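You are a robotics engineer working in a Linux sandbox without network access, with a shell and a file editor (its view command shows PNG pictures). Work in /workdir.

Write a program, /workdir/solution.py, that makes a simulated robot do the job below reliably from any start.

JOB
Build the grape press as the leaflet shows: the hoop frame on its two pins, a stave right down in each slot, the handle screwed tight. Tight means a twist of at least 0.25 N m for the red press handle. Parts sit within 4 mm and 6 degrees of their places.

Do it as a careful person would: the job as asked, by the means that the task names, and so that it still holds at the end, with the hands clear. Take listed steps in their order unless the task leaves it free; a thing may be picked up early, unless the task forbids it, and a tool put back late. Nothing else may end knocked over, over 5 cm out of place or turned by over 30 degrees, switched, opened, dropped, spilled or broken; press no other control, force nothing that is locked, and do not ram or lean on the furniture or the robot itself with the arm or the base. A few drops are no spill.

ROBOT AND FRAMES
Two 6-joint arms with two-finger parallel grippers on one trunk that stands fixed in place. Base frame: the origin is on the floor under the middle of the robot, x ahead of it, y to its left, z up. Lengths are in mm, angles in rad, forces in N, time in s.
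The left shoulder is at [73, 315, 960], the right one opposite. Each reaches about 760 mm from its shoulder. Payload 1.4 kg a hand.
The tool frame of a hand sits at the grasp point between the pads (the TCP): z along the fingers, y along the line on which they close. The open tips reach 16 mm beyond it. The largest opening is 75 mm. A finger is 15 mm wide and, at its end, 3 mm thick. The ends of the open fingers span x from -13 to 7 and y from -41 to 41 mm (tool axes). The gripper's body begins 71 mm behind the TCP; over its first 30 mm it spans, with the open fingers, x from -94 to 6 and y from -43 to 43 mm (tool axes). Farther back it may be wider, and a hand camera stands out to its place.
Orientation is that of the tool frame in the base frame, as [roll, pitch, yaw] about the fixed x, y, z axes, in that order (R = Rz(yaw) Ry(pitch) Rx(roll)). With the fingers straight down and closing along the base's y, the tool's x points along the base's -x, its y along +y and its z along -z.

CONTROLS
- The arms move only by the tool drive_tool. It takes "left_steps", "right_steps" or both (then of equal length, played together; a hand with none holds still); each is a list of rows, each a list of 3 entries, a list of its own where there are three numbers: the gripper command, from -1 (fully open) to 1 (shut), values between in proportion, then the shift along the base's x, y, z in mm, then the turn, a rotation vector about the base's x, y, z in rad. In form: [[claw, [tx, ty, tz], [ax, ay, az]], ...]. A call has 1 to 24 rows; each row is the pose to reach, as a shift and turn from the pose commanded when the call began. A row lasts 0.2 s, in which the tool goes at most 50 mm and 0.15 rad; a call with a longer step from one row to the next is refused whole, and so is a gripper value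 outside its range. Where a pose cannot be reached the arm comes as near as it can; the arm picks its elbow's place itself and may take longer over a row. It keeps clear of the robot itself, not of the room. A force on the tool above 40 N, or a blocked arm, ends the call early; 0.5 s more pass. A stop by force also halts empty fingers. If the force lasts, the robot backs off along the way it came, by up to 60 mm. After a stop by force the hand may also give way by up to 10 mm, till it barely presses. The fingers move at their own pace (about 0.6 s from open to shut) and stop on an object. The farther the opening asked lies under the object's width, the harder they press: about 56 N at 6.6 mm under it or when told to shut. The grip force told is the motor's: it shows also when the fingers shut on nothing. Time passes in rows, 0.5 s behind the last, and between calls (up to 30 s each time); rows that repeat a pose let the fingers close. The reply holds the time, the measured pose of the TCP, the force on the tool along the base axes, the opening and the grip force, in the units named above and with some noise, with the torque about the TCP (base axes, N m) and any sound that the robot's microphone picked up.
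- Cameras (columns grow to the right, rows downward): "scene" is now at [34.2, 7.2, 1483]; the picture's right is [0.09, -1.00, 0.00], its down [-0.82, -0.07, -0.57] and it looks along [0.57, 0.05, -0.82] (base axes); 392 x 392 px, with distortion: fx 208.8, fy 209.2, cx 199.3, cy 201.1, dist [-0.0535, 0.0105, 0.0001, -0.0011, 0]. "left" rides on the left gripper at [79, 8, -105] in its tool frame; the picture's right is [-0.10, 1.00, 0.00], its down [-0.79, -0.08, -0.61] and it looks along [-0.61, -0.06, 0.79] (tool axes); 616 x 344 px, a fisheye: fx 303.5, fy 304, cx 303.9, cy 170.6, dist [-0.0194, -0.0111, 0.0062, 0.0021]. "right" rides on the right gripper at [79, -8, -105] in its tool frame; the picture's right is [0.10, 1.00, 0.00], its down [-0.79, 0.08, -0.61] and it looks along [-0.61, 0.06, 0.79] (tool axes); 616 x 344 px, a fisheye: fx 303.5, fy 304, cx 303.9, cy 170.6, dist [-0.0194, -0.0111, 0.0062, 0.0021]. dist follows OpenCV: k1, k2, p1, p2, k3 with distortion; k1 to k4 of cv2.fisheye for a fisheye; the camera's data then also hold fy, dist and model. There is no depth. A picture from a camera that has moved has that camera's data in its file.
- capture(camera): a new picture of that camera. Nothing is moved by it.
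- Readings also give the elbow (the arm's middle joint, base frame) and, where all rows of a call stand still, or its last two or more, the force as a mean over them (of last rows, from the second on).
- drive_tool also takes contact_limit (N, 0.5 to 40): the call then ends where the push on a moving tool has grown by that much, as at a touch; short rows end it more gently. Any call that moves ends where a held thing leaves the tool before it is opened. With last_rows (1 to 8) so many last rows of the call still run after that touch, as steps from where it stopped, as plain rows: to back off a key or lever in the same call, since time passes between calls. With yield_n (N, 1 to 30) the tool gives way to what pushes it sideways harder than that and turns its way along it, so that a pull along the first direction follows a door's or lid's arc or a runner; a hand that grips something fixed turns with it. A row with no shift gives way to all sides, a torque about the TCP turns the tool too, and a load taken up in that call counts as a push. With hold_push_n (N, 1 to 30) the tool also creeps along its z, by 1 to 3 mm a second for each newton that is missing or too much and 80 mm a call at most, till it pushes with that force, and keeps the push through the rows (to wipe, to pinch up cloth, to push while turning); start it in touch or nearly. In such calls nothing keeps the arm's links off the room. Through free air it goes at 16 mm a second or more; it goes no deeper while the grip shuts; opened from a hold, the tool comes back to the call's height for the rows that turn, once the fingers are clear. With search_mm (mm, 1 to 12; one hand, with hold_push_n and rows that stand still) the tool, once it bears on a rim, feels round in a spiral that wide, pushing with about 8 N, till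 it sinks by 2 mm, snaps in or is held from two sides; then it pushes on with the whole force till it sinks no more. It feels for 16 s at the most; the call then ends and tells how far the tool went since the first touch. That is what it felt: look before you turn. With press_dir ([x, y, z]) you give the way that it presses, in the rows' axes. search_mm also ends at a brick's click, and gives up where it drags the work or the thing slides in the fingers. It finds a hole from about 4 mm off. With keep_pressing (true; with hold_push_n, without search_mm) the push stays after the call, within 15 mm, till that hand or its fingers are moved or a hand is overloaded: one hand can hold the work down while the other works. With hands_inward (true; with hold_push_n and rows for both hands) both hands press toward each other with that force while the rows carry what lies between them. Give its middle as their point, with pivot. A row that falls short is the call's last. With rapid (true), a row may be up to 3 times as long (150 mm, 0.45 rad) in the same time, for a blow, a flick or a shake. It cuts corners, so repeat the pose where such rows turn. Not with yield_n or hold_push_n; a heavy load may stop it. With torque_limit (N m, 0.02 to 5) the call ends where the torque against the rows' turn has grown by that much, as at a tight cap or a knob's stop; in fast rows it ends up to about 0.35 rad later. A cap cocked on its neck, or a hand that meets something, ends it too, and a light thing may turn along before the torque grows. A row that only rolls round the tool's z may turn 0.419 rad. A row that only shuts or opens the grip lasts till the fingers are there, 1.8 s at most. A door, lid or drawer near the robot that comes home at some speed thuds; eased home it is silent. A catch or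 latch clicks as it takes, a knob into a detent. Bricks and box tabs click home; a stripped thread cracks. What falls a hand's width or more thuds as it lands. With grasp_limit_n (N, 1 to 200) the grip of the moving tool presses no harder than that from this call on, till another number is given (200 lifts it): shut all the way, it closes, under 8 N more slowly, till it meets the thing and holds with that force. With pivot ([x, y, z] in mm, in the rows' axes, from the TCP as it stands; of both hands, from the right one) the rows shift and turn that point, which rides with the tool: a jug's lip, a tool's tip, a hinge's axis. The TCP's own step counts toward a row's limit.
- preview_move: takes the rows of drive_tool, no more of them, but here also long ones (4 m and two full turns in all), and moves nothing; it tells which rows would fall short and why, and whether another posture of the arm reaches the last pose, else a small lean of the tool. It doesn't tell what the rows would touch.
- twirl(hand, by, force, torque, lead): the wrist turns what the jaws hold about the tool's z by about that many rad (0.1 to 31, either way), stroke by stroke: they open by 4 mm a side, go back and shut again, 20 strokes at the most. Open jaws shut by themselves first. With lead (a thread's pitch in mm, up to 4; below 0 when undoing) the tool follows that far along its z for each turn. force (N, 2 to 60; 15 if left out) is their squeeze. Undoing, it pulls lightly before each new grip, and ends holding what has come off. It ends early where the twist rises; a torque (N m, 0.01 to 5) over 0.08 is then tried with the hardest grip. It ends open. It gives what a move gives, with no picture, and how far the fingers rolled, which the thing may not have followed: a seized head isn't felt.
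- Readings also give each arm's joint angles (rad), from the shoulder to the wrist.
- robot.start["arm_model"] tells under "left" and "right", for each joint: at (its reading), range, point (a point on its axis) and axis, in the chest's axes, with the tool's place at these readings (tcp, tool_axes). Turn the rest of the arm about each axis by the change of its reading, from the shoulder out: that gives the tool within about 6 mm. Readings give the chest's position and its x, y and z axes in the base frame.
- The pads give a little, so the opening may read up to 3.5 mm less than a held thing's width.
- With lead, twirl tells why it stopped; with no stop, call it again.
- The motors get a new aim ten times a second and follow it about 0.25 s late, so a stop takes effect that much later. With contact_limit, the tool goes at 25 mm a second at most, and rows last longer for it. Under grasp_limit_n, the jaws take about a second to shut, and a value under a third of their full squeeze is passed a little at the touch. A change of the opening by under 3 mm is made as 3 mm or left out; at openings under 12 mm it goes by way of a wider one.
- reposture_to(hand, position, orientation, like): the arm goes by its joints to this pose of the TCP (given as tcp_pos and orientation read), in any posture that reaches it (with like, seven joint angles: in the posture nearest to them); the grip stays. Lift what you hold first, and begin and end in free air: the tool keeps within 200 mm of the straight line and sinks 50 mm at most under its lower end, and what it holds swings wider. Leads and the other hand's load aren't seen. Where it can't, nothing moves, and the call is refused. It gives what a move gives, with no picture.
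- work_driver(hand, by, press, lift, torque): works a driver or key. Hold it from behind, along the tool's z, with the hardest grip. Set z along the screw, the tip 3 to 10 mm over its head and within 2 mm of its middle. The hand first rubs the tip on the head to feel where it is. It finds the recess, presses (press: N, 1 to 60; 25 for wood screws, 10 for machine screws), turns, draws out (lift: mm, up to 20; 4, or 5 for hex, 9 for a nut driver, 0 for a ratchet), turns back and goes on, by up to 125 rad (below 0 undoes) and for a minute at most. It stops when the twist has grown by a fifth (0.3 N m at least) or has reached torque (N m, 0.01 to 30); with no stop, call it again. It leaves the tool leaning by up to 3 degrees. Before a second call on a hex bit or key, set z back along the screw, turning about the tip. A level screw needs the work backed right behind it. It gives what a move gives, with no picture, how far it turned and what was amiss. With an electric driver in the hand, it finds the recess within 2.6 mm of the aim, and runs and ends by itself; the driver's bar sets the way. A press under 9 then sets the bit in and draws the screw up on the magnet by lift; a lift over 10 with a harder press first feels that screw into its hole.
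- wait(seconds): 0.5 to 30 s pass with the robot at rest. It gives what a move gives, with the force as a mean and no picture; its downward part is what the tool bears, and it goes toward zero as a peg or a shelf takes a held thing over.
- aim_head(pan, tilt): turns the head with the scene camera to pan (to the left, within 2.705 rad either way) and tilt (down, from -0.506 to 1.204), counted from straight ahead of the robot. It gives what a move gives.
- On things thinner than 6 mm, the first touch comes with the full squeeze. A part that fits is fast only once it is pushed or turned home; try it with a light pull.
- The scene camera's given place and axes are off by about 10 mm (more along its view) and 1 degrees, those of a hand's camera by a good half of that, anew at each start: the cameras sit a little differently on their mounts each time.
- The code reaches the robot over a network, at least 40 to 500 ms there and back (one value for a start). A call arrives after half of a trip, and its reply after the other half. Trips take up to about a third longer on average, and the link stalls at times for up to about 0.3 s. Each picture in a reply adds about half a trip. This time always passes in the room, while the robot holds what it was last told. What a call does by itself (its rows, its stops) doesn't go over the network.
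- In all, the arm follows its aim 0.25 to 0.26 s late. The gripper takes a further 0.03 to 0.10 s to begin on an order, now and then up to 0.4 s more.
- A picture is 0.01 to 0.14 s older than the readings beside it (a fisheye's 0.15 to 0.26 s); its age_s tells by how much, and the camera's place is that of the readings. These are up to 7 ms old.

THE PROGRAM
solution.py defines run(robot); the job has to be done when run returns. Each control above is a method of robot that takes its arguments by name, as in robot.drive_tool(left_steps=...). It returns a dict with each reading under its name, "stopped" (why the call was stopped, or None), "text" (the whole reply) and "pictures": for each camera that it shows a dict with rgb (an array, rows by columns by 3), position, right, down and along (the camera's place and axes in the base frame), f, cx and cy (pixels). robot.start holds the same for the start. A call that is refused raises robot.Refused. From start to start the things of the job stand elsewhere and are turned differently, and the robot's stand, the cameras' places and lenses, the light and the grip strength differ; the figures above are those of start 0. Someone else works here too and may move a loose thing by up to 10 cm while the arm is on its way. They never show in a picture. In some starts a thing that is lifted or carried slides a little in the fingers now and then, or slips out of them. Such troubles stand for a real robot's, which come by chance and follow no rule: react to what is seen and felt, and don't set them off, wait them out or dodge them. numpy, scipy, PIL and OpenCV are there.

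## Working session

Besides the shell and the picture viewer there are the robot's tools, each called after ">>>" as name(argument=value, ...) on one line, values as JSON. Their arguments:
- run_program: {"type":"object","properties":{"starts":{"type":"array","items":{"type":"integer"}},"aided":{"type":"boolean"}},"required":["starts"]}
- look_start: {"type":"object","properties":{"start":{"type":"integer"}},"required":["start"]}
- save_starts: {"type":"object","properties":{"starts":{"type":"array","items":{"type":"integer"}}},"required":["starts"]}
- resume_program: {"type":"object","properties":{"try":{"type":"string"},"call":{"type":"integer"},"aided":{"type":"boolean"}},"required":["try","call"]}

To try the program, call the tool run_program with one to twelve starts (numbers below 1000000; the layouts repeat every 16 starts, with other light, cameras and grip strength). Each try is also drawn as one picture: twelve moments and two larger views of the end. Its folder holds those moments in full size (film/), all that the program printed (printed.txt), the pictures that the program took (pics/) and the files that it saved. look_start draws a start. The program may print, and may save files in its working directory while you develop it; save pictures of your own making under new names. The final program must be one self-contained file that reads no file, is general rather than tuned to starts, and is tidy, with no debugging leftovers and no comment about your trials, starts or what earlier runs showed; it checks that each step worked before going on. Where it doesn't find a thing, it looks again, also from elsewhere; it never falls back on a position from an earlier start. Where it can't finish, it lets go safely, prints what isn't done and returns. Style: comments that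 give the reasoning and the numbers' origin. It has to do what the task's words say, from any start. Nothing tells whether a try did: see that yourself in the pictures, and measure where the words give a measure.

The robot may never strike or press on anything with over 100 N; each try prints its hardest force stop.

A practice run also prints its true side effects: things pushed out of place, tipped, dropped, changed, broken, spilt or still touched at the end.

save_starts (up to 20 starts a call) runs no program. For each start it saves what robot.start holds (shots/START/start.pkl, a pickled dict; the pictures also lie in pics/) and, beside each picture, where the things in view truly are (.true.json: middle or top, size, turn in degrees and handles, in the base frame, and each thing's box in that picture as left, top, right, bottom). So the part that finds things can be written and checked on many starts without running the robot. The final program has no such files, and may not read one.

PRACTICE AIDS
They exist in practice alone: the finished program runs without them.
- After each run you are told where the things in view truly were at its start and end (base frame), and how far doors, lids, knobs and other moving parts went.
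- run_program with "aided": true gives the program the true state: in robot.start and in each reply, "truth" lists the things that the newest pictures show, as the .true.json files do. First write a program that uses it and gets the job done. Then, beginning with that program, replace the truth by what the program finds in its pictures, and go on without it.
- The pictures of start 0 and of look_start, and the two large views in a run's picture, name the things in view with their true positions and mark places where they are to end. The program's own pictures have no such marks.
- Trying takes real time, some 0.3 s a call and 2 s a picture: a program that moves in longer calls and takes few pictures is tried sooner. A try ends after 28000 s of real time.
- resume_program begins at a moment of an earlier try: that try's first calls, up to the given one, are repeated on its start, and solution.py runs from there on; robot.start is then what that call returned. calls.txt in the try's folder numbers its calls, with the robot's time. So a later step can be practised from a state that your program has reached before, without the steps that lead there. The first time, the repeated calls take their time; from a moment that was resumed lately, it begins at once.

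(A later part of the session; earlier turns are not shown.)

```bash
cd /workdir && awk '/===== .*board/,0' runs/056_start187/log.txt | cut -c1-230 | head -90; grep -n "=====" runs/056_start187/log.txt
```

```text
 153.1 c68 ===== 3 board
 153.1 c68 touch ('right', array([ 766.4, -467.7,  770.3]), 'tilt 67', array([-48.6,  11.6,  -0. ]))
 165.7 c70   settle right 2 at [ 766.3 -469.   815.5] miss [ 0.1  1.2 -0.2] [ 0.9  1.3 -0.5] lag [ 1.5 -2.2  2.8  2.1 -2.5 -0.8]
 165.7 c71 look 17 right boar:0.45>>0.88/260(5.5,2.8)
 167.8 c72   settle right 1 at [ 767.3 -466.1  815.8] miss [-0.2 -0.5 -0.5] [-1.5  2.3 -3.1] lag [ 0.5 -0.8  0.6  1.9 -4.   0.4]
 170.5 c74   slide [ -0.  -0. -45.] short [-0.6 -1.1 -0.4] F [0.1, 0.2, 1.8] lag [-1.2 -1.6  3.   1.3 -1.9 -3. ]
 171.9 c75   push [-0. -0. -4.] at [ 767.2 -464.8  769.8] short [ 0.2 -1.2  1.6] F [-1.2, -0.4, 5.2]
 174.3 c76   push [-2.1  0.5 -4. ] at [ 719.5 -453.   771.1] short [-0.6 -1.2  0.9] F [2.6, 0.4, 4.4]
 177.1 c79   locate board True [ 703. -452.] -> [ 703.5 -448.9] yaw 2
 177.1 c79 look 18 right !boar:0.33/264(0.0,0.0) coll:0.84/32(2.0,0.1) boar:0.44>>0.92/262(1.4,1.6)
 177.1 c79 grip board right hold [ 0.   0.   0.  18.5 40.  58.   0. ] tilt 47 turns 348 132 0.1s
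 185.1 c81   settle right 2 at [ 696.  -447.9  829.2] miss [0.7 0.2 0.4] [ 1.4 -3.4  1.7] lag [-0.6 -2.  -1.2 -0.5  3.6  0.1]
 185.1 c82 look 19 right boar:0.88/164(2.3,0.7)
 187.7 c83   settle right 1 at [ 694.9 -445.6  793.4] miss [ 0.6 -0.1  1.6] [ 0.1 -3.5 -2.7] lag [ 0.3 -2.4  0.2 -1.4 -1.6 -2.7]
 187.7 c84 look 20 right boar:0.86/229(0.3,0.2)
 189.8 c85   settle right 1 at [ 696.4 -445.4  795.4] miss [-0.7 -0.5 -0.3] [ 1.6  2.1 -4.4] lag [-0.7 -0.8  1.5  1.6 -1.9 -3.4]
 191.2 c86   slide [ -0.   -0.  -20.5] short [-0.2 -0.9 -1.1] F [-0.3, -0.4, 0.3] lag [ -0.6  -0.9   9.2 -12.2  -3.5  -2.1]
 192.6 c87   grip 0.0 -> 0.0 at [ 695.6 -445.2  775.7]
 194.0 c88   grip 58.0 -> 57.5 at [ 695.8 -444.9  775.6]
 195.2 c89   slide [ 0.   0.  20.5] short [-1.2 -0.7 -0.6] F [3.1, -1.1, -1.0] lag [-1.1 -2.1  4.7  0.7 -1.9 -2.5]
 195.2 c89 PRINT board: the fingers missed the board
 204.1 c93   locate board True [ 702.4 -447.1] -> [ 764.3 -468.5] yaw -0
 204.1 c93 look 21 scene rack:0.76/1788(1.0,0.0) base:0.83/704(0.6,0.1) fram:0.60/1013(1.0,0.1) handl:0.81/150(0.2,0.0) bloc:0.72/163(0.2,0.0) bloc:0.75/163(0.1,0.0) !boar:0.16/281(0.0,0.0) bloc:0.79/163(0.1,0.0) coll:0.83/90(0.2,
 211.8 c95   settle right 2 at [ 620.5 -434.8  896.4] miss [-1.7  1.1 -2.6] [1.4 7.3 0.3] lag [ 1.3 -1.8 10.8 -1.4 -0.6 -0.8]
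 211.8 c96 look 22 right hand:0.48/100(0.2,0.0) boar:0.97/276(2.3,0.0)
 211.8 c96 touch ('right', array([ 779.7, -466. ,  770.3]), 'tilt 67', array([-49.9,  -3.3,  -0. ]))
 219.1 c98   settle right 2 at [ 780.7 -466.9  818.3] miss [-1.   0.9 -3.1] [0.4 6.6 2.7] lag [0.6 0.2 6.2 0.5 2.  1.7]
 219.1 c99 look 23 right boar:0.66>>0.90/258(1.8,1.4)
 221.2 c100   settle right 1 at [ 780.3 -467.2  814.3] miss [-0.3 -0.2  0.9] [-4.8  0.8 -1.8] lag [ 0.4 -4.3  4.7  0.3 -3.8  3.5]
 226.3 c105   slide [ -0.  -0. -45.] short [-1.6 -1.1 -3.7] F [-1.9, 0.3, 3.4] lag [-0.8  1.8  1.9  7.  -4.8  3.5]
 227.5 c106   push [-0. -0. -4.] at [ 781.1 -466.8  773.4] short [-1.1 -1.  -2.8] F [0.1, 0.3, 5.3]
 229.9 c107   push [-2.2 -0.1 -4. ] at [ 731.  -472.7  773.9] short [-0.8  1.4 -3.1] F [2.7, 0.8, 3.1]
 232.7 c110 look 24 right boar:0.45/260(2.4,12.9) coll:0.64/25(2.2,0.1)
 232.7 c110 grip board right hold [ 0.   0.   0.  18.5 40.  58.   0. ] tilt 52 turns 12 132 0.1s
 240.6 c112   settle right 2 at [ 709.6 -469.1  826.5] miss [0.7 0.  2.4] [-2.2 -4.4 -2.6] lag [ 0.2 -3.3  0.5 -2.3 -2.5 -0.2]
 240.6 c113 look 25 right boar:0.86/162(2.9,9.9)
 243.4 c114   settle right 1 at [ 710.7 -466.3  795.2] miss [-0.2  0.5 -0.9] [ 0.9 -1.7  0.1] lag [ 0.6 -1.3  7.4 -7.3  0.4 -1.4]
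 243.4 c115 look 26 right boar:0.60>>0.84/219(2.1,0.4)
 246.3 c117   settle right 2 at [ 711.8 -466.4  799.3] miss [-2.5  0.7 -5. ] [ 7.8 12.1  0.2] lag [-0.9  2.4  5.5  6.1  4.2 -3.5]
 248.7 c119   slide [ -0.   -0.  -20.5] short [-3.6  0.9 -4.8] F [-2.8, 1.5, 0.2] lag [ 0.2 -1.4 12.9  3.1 -0.7 -4.3]
 250.3 c120   grip 0.0 -> 0.0 at [ 715.  -466.2  784.6]
 251.7 c121   grip 58.0 -> 58.1 at [ 714.9 -465.7  784.4]
 252.9 c122   slide [ 0.   0.  20.5] short [-2.  -2.1 -0.7] F [3.0, 0.3, -1.4] lag [-2.5 -5.9 14.6 -7.9 -5.1 -3.5]
 252.9 c122 PRINT board: the fingers missed the board
 261.7 c126   locate board True [ 716.  -468.4] -> [ 805.3 -509.2] yaw -0
 261.7 c126 look 27 scene rack:0.78/1787(0.6,0.0) base:0.83/704(0.3,0.0) fram:0.60/1017(0.5,0.1) handl:0.83/150(0.1,0.0) bloc:0.73/163(0.1,0.0) bloc:0.76/163(0.1,0.0) !boar:0.07/280(0.0,0.0) bloc:0.79/163(0.1,0.0) coll:0.86/90(0.1
 268.9 c128   settle right 2 at [ 552.7 -438.   973.3] miss [-2.5  0.4 -0.1] [ 2.7  4.6 -2.3] lag [-0.8 -6.6  9.1  2.7  0.5 -2. ]
 268.9 c129 look 28 right hand:0.48/100(0.2,0.0) boar:0.99/279(1.9,0.1)
 268.9 c129 touch None
 268.9 c129 touch None
 268.9 c129 grip collar right hold [ 0.   0.   0.   8.  36.8 56.   0. ] tilt 31 turns 348 0 0.0s
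 268.9 c129 grip collar right hold [ 0.   0.   0.   8.  36.8 56.   0. ] tilt 31 turns 348 336 0.1s
 273.3 c130   settle right 1 at [ 613.  -471.6  822.6] miss [-3.2  0.5 -2.3] [2.4 7.6 2.6] lag [-1.1 -5.4 16.5 -3.3  2.4  3.3]
 273.3 c131 look 29 right boar:0.93/238(2.2,0.2) coll:0.85/88(1.5,3.9)
 276.7 c133   settle right 2 at [ 613.2 -469.2  789.5] miss [-2.5 -0.9 -1.2] [ 1.6  7.4 -4.7] lag [-2.2 -1.5  4.3  4.1 -1.6 -2. ]
 276.7 c134 look 30 right boar:0.91/255(0.6,0.1) coll:0.89/87(0.3,0.0)
 279.6 c136   settle right 2 at [ 613.8 -470.1  791.1] miss [-2.9  0.1 -2.7] [ 2.6  8.6 -5.6] lag [-0.7 -1.   9.1  0.4 -2.2 -4.3]
 281.8 c138   slide [ -0.  -0. -23.] short [ 1.9 -2.   1.8] F [1.3, -0.4, 0.9] lag [-1.5 -0.7 -2.2 -6.5 -4.5 -4.5]
 283.0 c139   grip 0.0 -> 0.0 at [ 607.7 -467.5  765.1]
 284.4 c140   grip 56.0 -> 55.9 at [ 607.5 -466.9  761.6]
 285.6 c141   slide [ 0.  0. 23.] short [-0.1 -1.9  2. ] F [0.8, -0.5, -0.7] lag [-2.6 -7.2  8.2 -7.5 -2.9 -5.2]
 285.6 c141 PRINT board: the fingers missed the collar
 292.8 c144   locate collar True [ 616.1 -471.4] -> [ 657.2 -478.2] yaw 0
 292.8 c144 look 31 scene rack:0.78/1787(0.4,0.0) base:0.83/703(0.2,0.0) fram:0.59/1013(0.3,0.0) handl:0.83/150(0.1,0.0) bloc:0.73/163(0.1,0.0) bloc:0.76/163(0.1,0.0) bloc:0.79/163(0.0,0.0) boar:0.79/281(0.2,0.0) !coll:0.10/90(0.0
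 300.0 c146   settle right 2 at [ 535.6 -441.8  912.2] miss [-0.3 -0.  -1.6] [ 3.7 -3.  -0.6] lag [ -1.7  -3.4  12.2 -10.8   4.4  -0.6]
 300.0 c147 look 32 right hand:0.47/100(0.1,0.0) bloc:0.98/59(0.4,0.0) boar:0.98/279(1.1,0.1) coll:0.99/89(2.5,4.9)
 300.0 c147 touch None
 300.0 c147 touch None
 300.0 c147 grip collar right hold [ 0.   0.   0.   8.  36.8 56.   0. ] tilt 42 turns 348 0 0.0s
 300.0 c147 grip collar right hold [ 0.   0.   0.   8.  36.8 56.   0. ] tilt 42 turns 348 324 0.1s
 304.5 c148   settle right 1 at [ 650.9 -475.3  821.7] miss [-1.6  0.6 -2.1] [4.2 5.  3.6] lag [-1.  -0.   5.3  0.9  4.3  0.7]
 304.5 c149 look 33 right boar:0.91/259(1.1,0.3) coll:0.80/74(0.6,0.1)
 307.1 c150   settle right 1 at [ 648.8 -473.7  786.8] miss [ 0.4 -0.4  0.8] [-2.2 -4.1  0.1] lag [-0.1 -2.3  4.4 -6.5 -0.8  0.8]
 307.1 c151 look 34 right boar:0.88/212(0.2,0.2) coll:0.84/87(0.4,0.0)
 309.2 c152   settle right 1 at [ 650.3 -474.3  787.3] miss [-0.8  0.1  0.2] [ 1.  -1.2  3.6] lag [-1.1 -4.7  9.2 -5.5  4.1  2.6]
 310.6 c153   slide [ -0.  -0. -23.] short [-0.5 -1.4  0.5] F [0.4, -0.7, 0.1] lag [-0.4 -2.9  5.5 -5.1 -7.4 -2.3]
 312.6 c154   grip 0.0 -> 0.0 at [ 649.3 -473.3  763. ]
 314.1 c155   grip 56.0 -> 56.3 at [ 648.3 -472.9  762.5]
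 315.3 c156   slide [ 0.  0. 23.] short [ 0.1 -0.7  1.9] F [0.6, -0.1, -0.7] lag [ 0.1 -1.7 -4.9  7.3 -5.  -4.3]
 315.3 c156 PRINT board: the fingers missed the collar
 323.5 c160   locate collar True [ 655.7 -476.1] -> [ 694.9 -484.6] yaw 0
 323.5 c160 look 35 scene rack:0.78/1787(0.3,0.0) base:0.84/704(0.2,0.0) fram:0.60/1013(0.2,0.0) handl:0.83/150(0.1,0.0) bloc:0.73/163(0.0,0.0) bloc:0.75/163(0.1,0.0) bloc:0.79/163(0.0,0.0) boar:0.80/281(0.0,0.0) !coll:0.11/90(0.0
 330.7 c162   settle right 2 at [ 551.5 -443.5  889.4] miss [-0.3  0.6  0.4] [-1.  -0.  -3.2] lag [ 1.9 -2.2  2.3 -0.3 -3.4 -3.8]
 330.7 c163 look 36 right hand:0.49/100(0.1,0.0) boar:0.95/279(0.2,0.0) coll:0.98/89(2.1,3.1)
 330.7 c163 touch None
 330.7 c163 touch None
 330.7 c163 grip collar right hold [ 0.   0.   0.   8.  36.8 56.   0. ] tilt 47 turns 348 0 0.0s
 330.7 c163 grip collar right hold [ 0.   0.   0.   8.  36.8 56.   0. ] tilt 47 turns 348 324 0.1s
 334.8 c164   settle right 1 at [ 687.9 -482.2  820.6] miss [-1.1  0.6 -1.6] [-0.9  3.9  0.3] lag [ 1.1 -1.6  7.8 -2.9 -2.   0.8]
 334.8 c165 look 37 right boar:0.91/258(0.9,1.7) coll:0.87/71(0.4,0.1)
1:   0.0 c0 ===== 0 survey
18:  46.6 c14 ===== 1 base
33:  74.1 c28 ===== 2 strainer
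70: 153.1 c68 ===== 3 board
182: 369.3 c182 ===== FAIL
```

```bash
cd /workdir && cat dev/ov.py; python dev/ov.py 056_start187 0.6 20 30 34 22; sed -n 1,69p runs/056_start187/log.txt | cut -c1-170 | grep -E "hand:|grip|strai|stra:" | cut -c1-200; cat src/a_geom.py | sed -n 95,181p
```

```text
import sys,cv2,numpy as np,glob
d=glob.glob('/workdir/runs/%s*'%sys.argv[1])[-1]; ims=[]
import os
for n in [n for n in sys.argv[3:] if os.path.exists("%s/ov/%03d.jpg"%(d,int(n)))]:
    im=cv2.imread('%s/ov/%03d.jpg'%(d,int(n))); k=float(sys.argv[2]); im=cv2.resize(im,None,fx=k,fy=k,interpolation=cv2.INTER_AREA); cv2.putText(im,n,(4,18),0,.6,(0,255,255),2); ims.append(im)
h=max(i.shape[0] for i in ims); w=max(i.shape[1] for i in ims); cols=min(len(ims),max(1,1900//w))
ims=[cv2.copyMakeBorder(i,0,h-i.shape[0],0,w-i.shape[1],0) for i in ims]
while len(ims)%cols: ims.append(ims[0]*0)
cv2.imwrite('/workdir/dev/m.png',np.vstack([np.hstack(ims[i:i+cols]) for i in range(0,len(ims),cols)]))
  11.4 c6   locate strainer True [0. 0.] -> [ 662.3 -315.2] yaw -0
  30.6 c9 look 1 left hand:0.93/98(3.7,0.8) !rack:0.00/56(0.0,0.0) base:0.86/510(19.8,2.0) fram:0.63>>0.71/752(7.9,5.3) handl:0.83/149(8.6,0.3) bloc:1.00/166(1.2,0.9) blo
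  46.6 c14 look 2 right hand:0.49/100(4.6,0.2) base:0.89/511(6.1,2.4) rack:0.78/1518(3.7,0.3) fram:0.58/605(1.9,0.7) bloc:0.97/104(0.7,0.2) stra:0.94/198(0.9,0.3) boar:1.
  51.9 c16 look 3 right base:0.90/302(10.0,0.5) rack:0.83/319(5.3,0.1) fram:0.76/789(1.3,0.3) bloc:1.00/86(0.8,0.0) bloc:0.98/163(0.6,0.1) bloc:0.95/163(0.2,0.0) stra:0.8
  57.7 c19   grip 0.0 -> 3.8 at [463.1 -81.4 793.6]
  72.3 c26   grip 19.0 -> 18.9 at [355.2 -24.  791.8]
  74.1 c28 ===== 2 strainer
  74.1 c28 grip strainer right hold [ 0.   0.   0.   7.  31.6 50.   0. ] tilt 37 turns 0 132 0.1s
  84.5 c31 look 5 right stra:0.81/162(2.3,2.6) boar:0.90/263(0.7,0.2) coll:0.93/27(0.7,0.1)
  87.3 c33   locate strainer True [ 662.7 -312. ] -> [ 728.8 -303.9] yaw 0
  87.3 c33 look 6 right !stra:0.10/189(0.0,0.0) boar:0.90/255(0.4,0.1) coll:0.89/27(0.2,0.0) stra:0.91/166(0.1,0.1)
  87.3 c33 grip strainer right hold [ 0.   0.   0.   7.  31.6 50.   0. ] tilt 52 turns 336 132 0.1s
  90.9 c35 look 7 right stra:0.90/137(2.3,0.2) boar:0.92/252(1.2,0.2)
  93.5 c37 look 8 right stra:0.90/178(0.3,1.9) boar:0.88/218(0.3,0.0)
  99.1 c41   grip 0.0 -> 28.7 at [ 725.3 -300.3  766.3]
 100.9 c43 look 9 right boar:0.92/229(1.8,2.0) stra:0.66/145(1.6,0.4)
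 108.1 c46 look 10 right rack:0.82/1274(3.0,0.3) fram:0.69/802(0.6,0.2) stra:0.62>>0.71/145(1.2,0.4)
 122.3 c53 look 11 right rack:0.84/1282(0.5,0.0) fram:0.73/800(0.3,0.1) stra:0.34>>0.79/118(1.4,5.9)
 122.3 c54 look 12 left hand:0.87/98(0.1,0.2) base:0.94/260(2.9,0.1) fram:0.68/586(2.9,0.2) bloc:0.82/165(1.1,0.1) stra:0.78/132(0.9,0.3)
 126.3 c56 look 13 right rack:0.82/1120(0.5,0.1) fram:0.75/812(0.2,0.1) stra:0.83/118(0.1,0.0)
 126.3 c57 look 14 left hand:0.89/98(0.1,0.1) base:0.93/258(0.7,0.1) fram:0.68/586(0.3,0.0) stra:0.81/131(0.4,0.0)
 137.0 c62   grip 50.0 -> 49.7 at [480.9 -78.9 796.8]
 140.2 c64 look 15 right rack:0.82/1087(2.8,0.3) fram:0.75/771(1.1,0.2) !stra:0.00/0(0.0,0.0)
 153.1 c68 look 16 right hand:0.46/100(0.2,0.0) base:0.92/283(1.9,0.1) rack:0.72/1179(0.1,0.0) fram:0.71/458(0.4,0.1) bloc:0.94/120(0.3,0.1) boar:1.00/77(0.4,0.1) stra:0.
 153.1 c68 MISFIT strainer high 1.0 tilt 0.8 turn -48.0 xy [-0.1 -1.2]
    return pose(expm(step[3:]) @ T[:3, :3], T[:3, 3] + step[:3])


def step_between(A, B):
    """The step that moves A to B."""
    return np.r_[B[:3, 3] - A[:3, 3], logm(B[:3, :3] @ A[:3, :3].T)]


def bearing(v):
    return np.arctan2(v[1], v[0])


def toward(angle):
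    return np.array([np.cos(angle), np.sin(angle), 0.0])


def hull(points):
    xy = np.asarray(points)[..., :2].reshape(-1, 2)
    return xy[ConvexHull(xy).vertices]


def depth_in(points, at):
    """How far the places at lie inside the points' hull, seen from above; below 0 outside."""
    corners = hull(points)
    sides, to = np.roll(corners, -1, 0) - corners, np.asarray(at)[..., None, :2] - corners
    inward = np.min((to[..., 1] * sides[:, 0] - to[..., 0] * sides[:, 1]) / np.linalg.norm(sides, axis=1), -1)
    along = np.clip(np.sum(to * sides, -1) / np.sum(sides ** 2, 1), 0.0, 1.0)
    return np.where(inward > 0.0, inward, -np.linalg.norm(to - along[..., None] * sides, axis=-1).min(-1))


def tool_axes(heading, tilt):
    """Fingers that lean from straight down by tilt, tips toward the heading, and close level across it.

    The camera is then behind and under them."""
    return rot_z(heading) @ rot_y(-tilt) @ DOWN


# The links, from robot.start["arm_model"]. The joints are: azimuth, shoulder, elbow, wrist pitch, wrist yaw, roll.
ARM_AXIS = {'left': np.array([60.0, 300.0, 0.0]), 'right': np.array([60.0, -300.0, 0.0])}
SHOULDER = np.array([20.0, 0.0, 960.0])  # from the foot of the arm's upright axis
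UPPER_ARM, FOREARM, FOREARM_BEND = 264.0, np.hypot(245.0, 60.0), np.arctan2(60.0, 245.0)
WRIST_LINK = 74.0
WRIST = np.array([-44.0, 0.0, -166.3])  # where the last two axes meet, in the tool frame
LOWEST = np.array([-2.5, -1.5, FOREARM_BEND + 0.32, -1.53, -1.53, -2.05])  # the elbow keeps 7 mm of reach in hand
HIGHEST = np.array([2.5, 2.0, 3.0, 1.53, 1.53, 2.05])
RESERVE = np.array([0.03, 0.03, 0.13, 0.025, 0.025, 0.025])  # by how much a command may lie beyond these


def links(side, q):
    """The elbow's and the wrist pitch joint's places, and the tool's pose."""
    azimuth, shoulder, elbow, pitch, yaw, roll = q
    turn, lean = rot_z(azimuth), shoulder + elbow + pitch - np.pi
    first = SHOULDER + rot_y(shoulder)[:, 2] * UPPER_ARM
    second = first + rot_y(shoulder + elbow - FOREARM_BEND)[:, 2] * FOREARM
    third = second - rot_y(lean)[:, 2] * WRIST_LINK
    first, second, third = ARM_AXIS[side] + np.array([first, second, third]) @ turn.T
    R = turn @ rot_y(lean) @ rot_x(yaw) @ rot_z(roll) @ DOWN
    return first, second, pose(R, third - R @ WRIST)


def forward(side, q):
    return links(side, q)[2]


def joints_for(side, T):
    """The joint angles for a tool pose. Beyond reach, the elbow comes out straight."""
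    wrist = apply(T, WRIST) - ARM_AXIS[side]
    azimuth = bearing(wrist)
    M = rot_z(-azimuth) @ T[:3, :3] @ DOWN
    lean, yaw, roll = np.arctan2(M[0, 2], M[2, 2]), -np.arcsin(np.clip(M[1, 2], -1, 1)), np.arctan2(M[1, 0], M[1, 1])
    out = np.hypot(wrist[0], wrist[1]) + WRIST_LINK * np.sin(lean) - SHOULDER[0]
    up = wrist[2] + WRIST_LINK * np.cos(lean) - SHOULDER[2]
    bend = np.arccos(np.clip((out ** 2 + up ** 2 - UPPER_ARM ** 2 - FOREARM ** 2) / (2 * UPPER_ARM * FOREARM), -1, 1))
    shoulder = np.arctan2(out, up) - np.arctan2(FOREARM * np.sin(bend), UPPER_ARM + FOREARM * np.cos(bend))
    elbow = bend + FOREARM_BEND
    return np.array([azimuth, shoulder, elbow, lean + np.pi - shoulder - elbow, yaw, roll])


def leeway(q):
    """How far the nearest joint is from its limit."""
    return min(np.min(q - LOWEST), np.min(HIGHEST - q))


def slopes(function, x):
    """The steps of a pose per unit of each entry of x, as columns."""
    T = function(x)
    return np.array([step_between(T, function(x + 1e-4 * e)) for e in np.eye(len(x))]).T / 1e-4
```

View /workdir/dev/m.png

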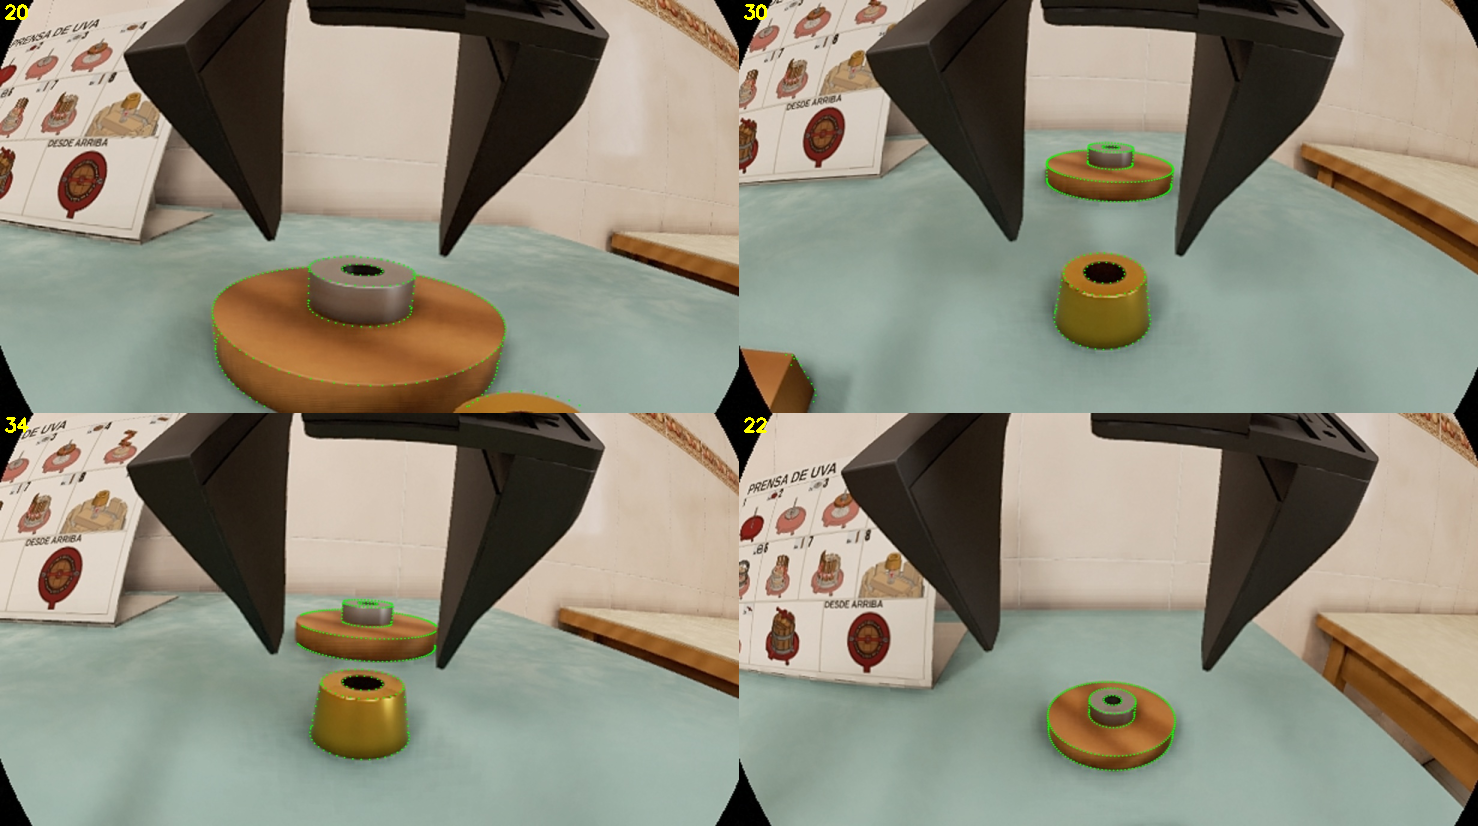

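```bash
cd /workdir && sed -n 1,275p src/e_world.py
```

```text
# ----------------------------------------------------------------------------------------------
# What is where
# ----------------------------------------------------------------------------------------------

class Filter:
    """One Kalman filter over the errors of everything that is placed. A picture measures one thing against another."""

    def __init__(self):
        self.P, self.slots = np.zeros((0, 0)), {}

    def reset(self, member, covariance):
        """Gives a member a fresh doubt about its place on its parent."""
        if member not in self.slots:
            self.slots[member] = slice(len(self.P), len(self.P) + len(covariance))
            self.P = block_diag(self.P, covariance)
        slot = self.slots[member]
        self.P[slot, :] = self.P[:, slot] = 0.0
        self.P[slot, slot] = covariance

    def widen(self, member, covariance):
        self.P[self.slots[member], self.slots[member]] += covariance

    def own_doubt(self, member):
        return self.P[self.slots[member], self.slots[member]]

    def relative(self, body, other):
        """The steps of the body against the other per unit of each error, and their covariance."""
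        H = np.zeros((6, len(self.P)))
        for sign, member in ((1.0, body), (-1.0, other)):
            while member is not None:
                if member in self.slots:
                    lever = np.eye(6)
                    lever[:3, 3:] = np.cross(np.eye(3), body.at - member.at).T
                    H[:, self.slots[member]] += sign * lever @ member.slopes()
                member = member.parent
        return H, H @ self.P @ H.T + doubt(0.15, 0.15, 0.05, 0.05)

    def absorb(self, H, before, step, after):
        """Takes in a measured step that has narrowed the covariance from before to after."""
        gain = np.linalg.solve(before, H @ self.P).T
        self.P = self.P - gain @ (before - after) @ gain.T
        self.P = (self.P + self.P.T) / 2
        change = gain @ step
        for member, slot in self.slots.items():
            member.correct(change[slot])

    def drift(self, arm, kept):
        """An arm's local error is partly another after it has moved."""
        rest = slice(self.slots[arm].stop - 6, self.slots[arm].stop)
        self.P[rest, :] *= kept
        self.P[:, rest] *= kept
        self.P[rest, rest] += np.diag((1.0 - kept ** 2) * REST_ERROR ** 2)
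        arm.correct(np.r_[np.zeros(len(ERROR_SIZE) - 6), (kept - 1.0) * arm.errors[-6:]])


LOOSE = ('base', 'rack', 'frame', 'board', 'strainer', 'block', 'block', 'block', 'collar', 'handle')  # large ones first
SMALL = ('strainer', 'board', 'block', 'collar', 'handle')
ENOUGH_POINTS = 35  # fewer edge points than this match by chance too often
WOOD_MATCH = 0.6  # where a stave or a block is missing, its neighbours' edges still match up to half of its own


def doubt_in_fingers(part, held, slide, swing, give):
    """The covariance of a part that is held at this pose. It can slide and swing along the pads; across them
    they give a little, though not to a light stave."""
    give *= 0.15 if part.kind == 'stave' else 1.0
    return carried(np.diag([slide, 0.35, slide, give, swing, give]) ** 2, held[:3, 3] - PINCH)


class World:
    """The two arms, their cameras and the parts."""

    def __init__(self, robot):
        self.robot, self.filter, self.bodies, self.eyes, self.teal = robot, Filter(), [], {}, {}
        self.arms = [Arm(robot, side, self.note) for side in ARM_AXIS]
        self.ahead = robot.start['head pan, tilt'][0]  # the head starts out facing the job
        self.tops, self.top_view = {'table': np.zeros((0, 2)), 'teal': np.zeros((0, 2))}, None
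        self.sure, self.ghosts = set(), []  # bodies that a hand's camera has confirmed, and ones it has disproved
        self.unturned = set()  # bodies whose features have yet to tell their yaw
        self.lean = LEANS[0]  # the tilt of the fingers that is preferred
        for arm in self.arms:
            self.filter.reset(arm, np.diag(ERROR_SIZE ** 2))
            # Large as the single errors are, they leave the tool within some millimetres of its reading.
            H, before = self.filter.relative(arm, None)
            self.filter.absorb(H, before, np.zeros(6), np.linalg.inv(np.linalg.inv(before) + np.linalg.inv(doubt(7.0, 7.0, 90, 90))))

    def note(self, reply):
        for arm in self.arms:
            before = arm.q
            arm.read(reply)
            way = np.linalg.norm(arm.q - before)
            if way > 0.003:
                self.filter.drift(arm, 0.9 * np.exp(-way / 0.8))

    def all(self, kind):
        return [body for body in self.bodies if body.kind == kind]

    def one(self, kind):
        return self.all(kind)[0]

    def put(self, body, T, parent, covariance):
        """Notes a body's new place."""
        if body not in self.bodies:
            self.bodies.append(body)
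        body.place(T, parent)
        self.filter.reset(body, covariance)
        self.sure.discard(body)

    def forget(self, body):
        self.bodies = [other for other in self.bodies if not other.rides_on(body)]

    def screens(self):
        return self.bodies + [arm.hand for arm in self.arms]

    def capture(self, arm=None):
        """A picture from an arm's camera, or from the head's."""
        name = arm.side if arm else 'scene'
        reply = self.robot.capture(camera=name)
        view = View(reply['pictures'][name], self.teal.get(name))
        self.teal.setdefault(name, view.teal)
        told = inv(forward(name, arm.q)) @ view.given if arm else view.given
        if name not in self.eyes:
            self.eyes[name] = Placed()
            self.eyes[name].place(arm.T @ told if arm else told, arm)
            self.filter.reset(self.eyes[name], doubt(4.0, 4.0, 0.4, 0.4) if arm else doubt(10.0, 14.0, 0.9, 0.9))
        view.place(self.eyes[name].T, self.eyes[name])
        return view

    def try_fit(self, view, group):
        """The share of a rigid group's edges that can be matched, and what the filter would learn from that."""
        H, before = self.filter.relative(group[0], view)
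        match, after = track(view, group, self.screens(), before)
        step, group[0].step = group[0].step, np.zeros(6)
        return match * (sum(body.seen for body in group) >= 15), (H, before, step, after)

    def loosen(self, body, view):
        """Allows for a mishap: a load that slid or swung between the pads, a thing nudged, an arm off its model."""
        if body.parent is view.parent.parent and body.kind == 'stave':  # the holding hand's camera cannot tell a swing
            self.filter.widen(body, block_diag(16.0 * np.outer(body.local[:3, 2], body.local[:3, 2]), np.zeros((3, 3))))
        elif body.parent in self.arms:
            self.filter.widen(body, doubt_in_fingers(body, body.local, 4.0, 0.14, 0.02))
        else:
            self.filter.widen(body, doubt(3.0, 0.0, 0.0, 1.5) if body.parent is None else doubt(1.0, 3.0, 1.5, 4.0))
            if body.parent is None and view.parent.parent is not None:
                self.filter.widen(view.parent.parent, block_diag(np.zeros((len(ERROR_SIZE) - 6,) * 2), doubt(2.5, 1.5, 0.2, 0.2)))

    def measure(self, view, group):
        """Fits a rigid group and, if enough of its edges match, learns from it. Returns whether they did.
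        A good fit matches 0.55 to 1 of them, a chance one about 0.3."""
        match, lesson = self.try_fit(view, group)
        if match < 0.85 and group[0] in self.filter.slots:
            kept = self.filter.P.copy()
            self.loosen(group[0], view)
            looser = self.try_fit(view, group)
            if looser[0] > max(match, 0.4) + 0.06:
                match, lesson = looser
            else:
                self.filter.P = kept
        group[0].match = match
        if match > 0.4:
            self.filter.absorb(*lesson)
        return match > 0.4

    def group(self, body):
        """The body, and what rides on it at a well-known place."""
        riders = [other for other in self.bodies if other is not body and other.rides_on(body)]
        return [body] + [other for other in riders if np.trace(self.filter.own_doubt(other)[:3, :3]) < 12.0]

    def share_in_sight(self, view, body):
        """The share of its edge points in sight; or that of one of its riders, if more."""
        return max(len(visible_edges(view, part, self.screens())[0]) / len(part.shape.edges_from(apply(inv(part.T), view.at))[0])
                   for part in self.group(body)[:4])

    def look(self, arm, *singles, hanging=0.0):
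        """Takes a picture and learns from all that stands near on the table, then from each of the singles, which
        may hang that far over their places. What has moved is sought round about. Returns the view and what was seen."""
        view = self.capture(arm)
        if arm and arm.width > OPEN - 1.0:  # open fingers show how the camera sits on its mount
            self.measure(view, [arm.hand])
        near = [body for body in self.standing()
                if (arm is None or np.linalg.norm(body.at - view.at) < 620.0) and self.share_in_sight(view, body) > 0.12]
        near.sort(key=lambda body: -body.shape.box[1, 0] / np.linalg.norm(body.at - view.at))
        groups = {body: [b for b in self.group(body) if b is body or b not in singles] for body in near}
        places = {body: apply(inv(view.T), body.at) for body in near if self.measure(view, groups[body])}
        for body, was in places.items():
            off = np.linalg.norm(apply(inv(view.T), body.at) - was)
            if off > 0.012 * np.linalg.norm(was):  # a later fit has found the camera to be elsewhere
                self.filter.widen(body, doubt(off, 0.0, 0.0, 1.0))
                self.measure(view, groups[body])
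        seen = [body for body in near
                if body in places or (self.share_in_sight(view, body) > 0.25 and self.locate(view, body, body.at, 130.0))]
        for body in singles:
            if body.parent is not None:
                self.find_height(view, body, hanging)
                if (self.orient(view, body) if body in self.unturned else self.measure(view, [body])) and body.seen >= ENOUGH_POINTS:
                    seen.append(body)
            elif body in self.unturned and body in seen and not self.orient(view, body):
                seen.remove(body)
        if arm:
            self.sure.update(body for body in seen if body in singles or (body.match > 0.55 and self.share_in_sight(view, body) > 0.3))
        return view, seen

    def find_height(self, view, body, most):
        """Lifts a body, by up to most, if it fits clearly better there. Upright edges alone would fit at any height."""
        home, lifts, matches = body.T, np.arange(0.0, most, 6.0), []
        for lift in lifts:
            body.place(shifted(home, lift * UP), body.parent)
            matches.append(self.try_fit(view, [body])[0] * (lift == 0.0 or body.seen >= 50))
        better = len(lifts) and max(matches) > max(matches[0] + 0.1, 0.7)
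        body.place(shifted(home, lifts[np.argmax(matches)] * UP) if better else home, body.parent)

    def locate(self, view, body, middle, radius):
        """Seeks a body on the table by its colour, checks the likely places by their edges, and takes the best."""
        riders = [other for other in self.bodies if other is not body and other.rides_on(body)]
        screens = [other for other in self.screens() if not other.rides_on(body)]
        former, best, merit = body.T, None, 0.0
        rough = doubt(9.0, 1.5, 0.4, 7.0)
        shape = SHAPES['full rack'] if body.kind == 'rack' and len(riders) > 8 else body.shape
        for score, T in find(view, shape, screens + self.ghosts * (not view.fisheye), middle, radius, self.table()):
            body.place(T)
            search(view, [body] + riders, screens + [body] + riders, doubt(16.0, 1.5, 0.4, 8.0) if len(body.shape.points) > 200 else rough)
            match = track(view, [body] + riders, screens + [body] + riders, rough / 9.0)[0]
            if match > (0.6 if view.fisheye and body.kind in SMALL else 0.45) and score * match > max(merit, 0.2):
                best, merit = upright(*body.at[:2], TABLE_Z, body.yaw), score * match
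        body.place(former)
        if best is None:
            return False
        self.put(body, best, None, doubt(12.0, 0.2, 0.05, 6.0))
        H, before = self.filter.relative(body, view)
        self.filter.absorb(H, before, np.zeros(6), np.linalg.inv(np.linalg.inv(before) + np.linalg.inv(doubt(3.0, 6.0, 90, 90))))
        self.measure(view, [body] + riders)
        if body.kind in ('base', 'frame'):
            self.unturned.add(body)
        return True

    def orient(self, view, body):
        """Tries a body's features at every yaw. If one stands out, the body is turned to it. Returns whether it was."""
        shape, former, yaws_found, merits = SHAPES[body.kind + ' features'], body.T, [], []
        slight = doubt(0.7, 0.3, 0.1, 0.4 * np.degrees(shape.turns[1]))
        for turn in shape.turns:
            body.place(spun(former, turn), body.parent)
            features = Body('features', shape, body.T)
            # A block is wood on wood, so only its edges tell, and half of them match anyhow.
            contrast = (track(view, [features], self.screens(), slight)[0] ** 3 if body.kind == 'block'
                        else search(view, [features], self.screens(), slight, tries=60))
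            if contrast > 0.1:
                fit(view, [features], self.screens(), slight, 2.0)
            yaws_found.append(features.yaw)
            merits.append(contrast * features.match * ramp(features.seen, 0.0, 25.0))
        best = np.argmax(merits)
        others = np.abs(wrap(shape.turns - shape.turns[best], shape.turns[-1] + shape.turns[1])) > 0.3
        if merits[best] < 0.15 + 1.5 * np.max(merits * others):  # in plain sight they give about 0.5, at a wrong yaw under 0.1
            body.place(former, body.parent)
            return False
        body.place(spun(former, yaws_found[best] - bearing(former[:3, 0])), body.parent)
        self.filter.reset(body, doubt(4.0, 0.2, 0.05, 3.0) if body.parent is None else doubt(0.5, 2.5, 0.7, 3.0))
        self.unturned.discard(body)
        return self.measure(view, self.group(body))

    def survey_view(self):
        """A picture from the head's camera. It adds to two outlines: of all that may be the table top, and of what surely is."""
        view = self.top_view = self.capture()
        for stuff, known in self.tops.items():
            plain = cv2.morphologyEx((view.stuff[stuff] > 0.6).astype(np.uint8), cv2.MORPH_OPEN, np.ones((3, 3)))
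            _, labels, sizes, _ = cv2.connectedComponentsWithStats(cv2.dilate(plain, np.ones((2, 2))))
            self.tops[stuff] = hull(np.r_[known, np.argwhere((labels == 1 + np.argmax(sizes[1:, cv2.CC_STAT_AREA])) & (plain > 0))[:, ::-1]])
        return view

    def table(self, surely=False):
        """The table top's outline, by the head camera's place as it is now known."""
        return self.top_view.on_level(self.tops['teal' if surely else 'table'], TABLE_Z)

    def standing(self):
        return [body for body in self.bodies if body.parent is None]
```

```bash
cd /workdir && for d in runs/04[15]_* runs/05[36]_*; do echo -n "$(basename $d | cut -d't' -f3):"; for s in left right; do grep -m1 -oE "$s !?hand:[^ ]*" $d/log.txt | sed -E 's/.*hand://; s#/[0-9]+##' | tr '\n' ' '; done; done; echo; grep -n "^def \|^class " src/b_vision.py; grep -n -A32 "^def hand_shape" src/c_parts.py
```

```text
112:0.97(3.3,0.5) 0.94(6.2,0.6) 113:0.95(7.2,0.6) 0.89(6.5,0.3) 115:0.96(10.2,0.3) 0.93(3.3,0.6) 117:0.96(9.9,0.7) 0.90(10.5,0.4) 118:0.96(7.4,0.8) 0.91(9.6,0.5) 119:0.93(11.4,0.8) 0.83(5.0,0.5) 120:0.95(3.3,0.4) 0.87(2.5,0.5) 121:0.96(2.4,0.4) 0.95(5.2,0.3) 123:0.96(7.2,0.5) 0.95(7.8,0.4) 125:0.92(5.8,0.5) 0.88(2.0,0.5) 126:0.96(3.0,0.3) 0.92(5.8,0.3) 127:0.96(5.2,0.6) 0.92(8.9,0.5) 129:0.93(2.9,0.4) 0.95(7.4,0.9) 130:0.96(6.6,0.6) 0.94(3.0,0.5) 131:0.96(7.6,0.8) 0.96(5.3,0.5) 132:0.94(13.0,0.2) 0.92(5.9,0.6) 134:0.91(8.5,0.4) 0.94(8.8,0.6) 135:0.94(13.9,0.7) 0.90(2.9,0.4) 137:0.91(6.7,0.9) 0.95(7.0,0.2) 138:0.93(3.4,0.7) 0.90(7.3,0.4) 139:0.95(17.2,0.5) 0.86(10.1,0.7) 140:0.96(6.9,0.4) 0.89(5.9,0.5) 145:0.96(10.3,0.7) 0.90(13.0,0.4) 153:0.94(18.7,0.9) 0.88(5.1,0.4) 160:0.95(7.2,0.5) 0.88(8.3,0.6) 161:0.94(2.4,0.6) 0.96(6.9,0.7) 162:0.97(5.8,0.4) 0.90(11.2,0.4) 163:0.95(7.1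,0.6) 0.87(7.9,0.3) 165:0.97(4.3,0.6) 0.95(5.4,0.1) 166:0.90(4.0,0.8) 0.90(8.0,0.2) 167:0.92(8.8,0.8) 0.87(8.5,0.4) 168:0.96(2.4,0.4) 0.92(6.6,0.8) 171:0.90(7.9,0.4) 0.93(4.4,0.4) 173:0.96(9.1,0.9) 0.83(14.1,0.8) 174:0.94(3.6,0.8) 0.91(4.7,0.3) 175:0.93(16.4,0.5) 0.88(6.5,0.1) 176:0.91(11.2,0.5) 0.95(4.7,0.9) 177:0.93(4.7,0.6) 0.92(4.6,0.6) 178:0.94(12.8,0.6) 0.92(11.1,0.7) 179:0.92(4.1,0.8) 0.95(4.3,0.5) 180:0.95(9.4,0.5) 0.89(4.0,0.4) 182:0.95(3.4,0.2) 0.91(4.5,0.6) 185:0.93(10.3,0.6) 0.80(8.8,0.5) 186:0.84(15.3,0.7) 0.92(6.1,0.3) 187:0.93(3.7,0.8) 0.49(4.6,0.2) 188:0.97(5.4,0.5) 0.93(9.9,0.5) 189:0.96(11.1,0.6) 0.91(4.5,0.6) 191:0.95(6.5,0.4) 0.91(5.7,0.5) 
7:class Placed:
38:class View(Placed):
139:def lookup(image, uv):
149:class Shape:
248:class Body(Placed):
269:def doubt(across, up, tilt_deg, turn_deg):
274:def carried(covariance, lever):
281:def visible_edges(view, body, screens):
299:def image_normals(view, T, points, tangents):
305:def pixel_slopes(view, P, normal, pivot):
312:def outlines(view, bodies, screens):
330:def search(view, bodies, screens, covariance, tries=1000):
358:def find_edges(view, uv, normal, reach):
373:def fit(view, bodies, screens, covariance, reach):
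405:def track(view, bodies, screens, covariance):
418:def find(view, shape, screens, middle, radius, top, cell=4.0):
167:def hand_shape(width):
168-    shape = Shape('black')
169-    for side in (-1, 1):
170-        inner = side * width / 2
171-        sections = [[[x, inner + side * t, z] for x in (7.0, back) for t in (0.0, thickness)] for z, thickness, back in FINGER]
172-        for a, b in zip(sections, sections[1:]):
173-            shape.solid(a + b)
174-            shape.line(a[1], b[1])
175-        tip = sections[0]
176-        shape.line(tip[0], tip[1])
177-        shape.line(tip[0], tip[2])
178-        shape.line(tip[2], [-41.6, inner, -35.0])
179-    shape.prism(rectangle(52.0, 62.0, -43.0), -100.0, -60.0, edges=False)
180-    shape.prism(rectangle(48.0, 45.0, -44.0), -215.0, -100.0, edges=False)
181-    return shape
182-
183-
184-@functools.cache
185-def hand_spheres(width):
186-    """Rows of x, y, z and radius that wrap the hand, for keeping it clear of things."""
187-    rows = []
188-    for z in np.r_[16.0, np.arange(11.0, -70.0, -7.0)]:
189-        thickness, back = (np.interp(-z, -FINGER[:, 0], FINGER[:, k]) for k in (1, 2))
190-        rows += [[x, side * (width / 2 + t), z, 0.0] for x in np.linspace(7.0, back, int((7.0 - back) / 8.0) + 2)
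191-                 for side in (-1, 1) for t in (0.0, thickness)]
192-    # The gripper's body as the task gives it, and somewhat wider farther back; the camera (a 30 mm cube) on its arm.
193-    for z, half in ((-69.0, 38.0), (-81.0, 40.0), (-93.0, 42.0), (-110.0, 44.0), (-130.0, 40.0)):
194-        rows += [[x, y, z, 8.0] for x in np.linspace(-86.0, -2.0, 9) for y in np.linspace(-half, half, 9)
195-                 if z > -70.0 or x in (-86.0, -2.0) or abs(y) == half]
196-    rows += [[86.0, y, -115.0, 23.0] for y in (-8.0, 8.0)] + [[x, 0.0, -135.0, 18.0] for x in (15.0, 35.0, 55.0)]
197-    return np.array(rows + [[*WRIST, 45.0]])
```

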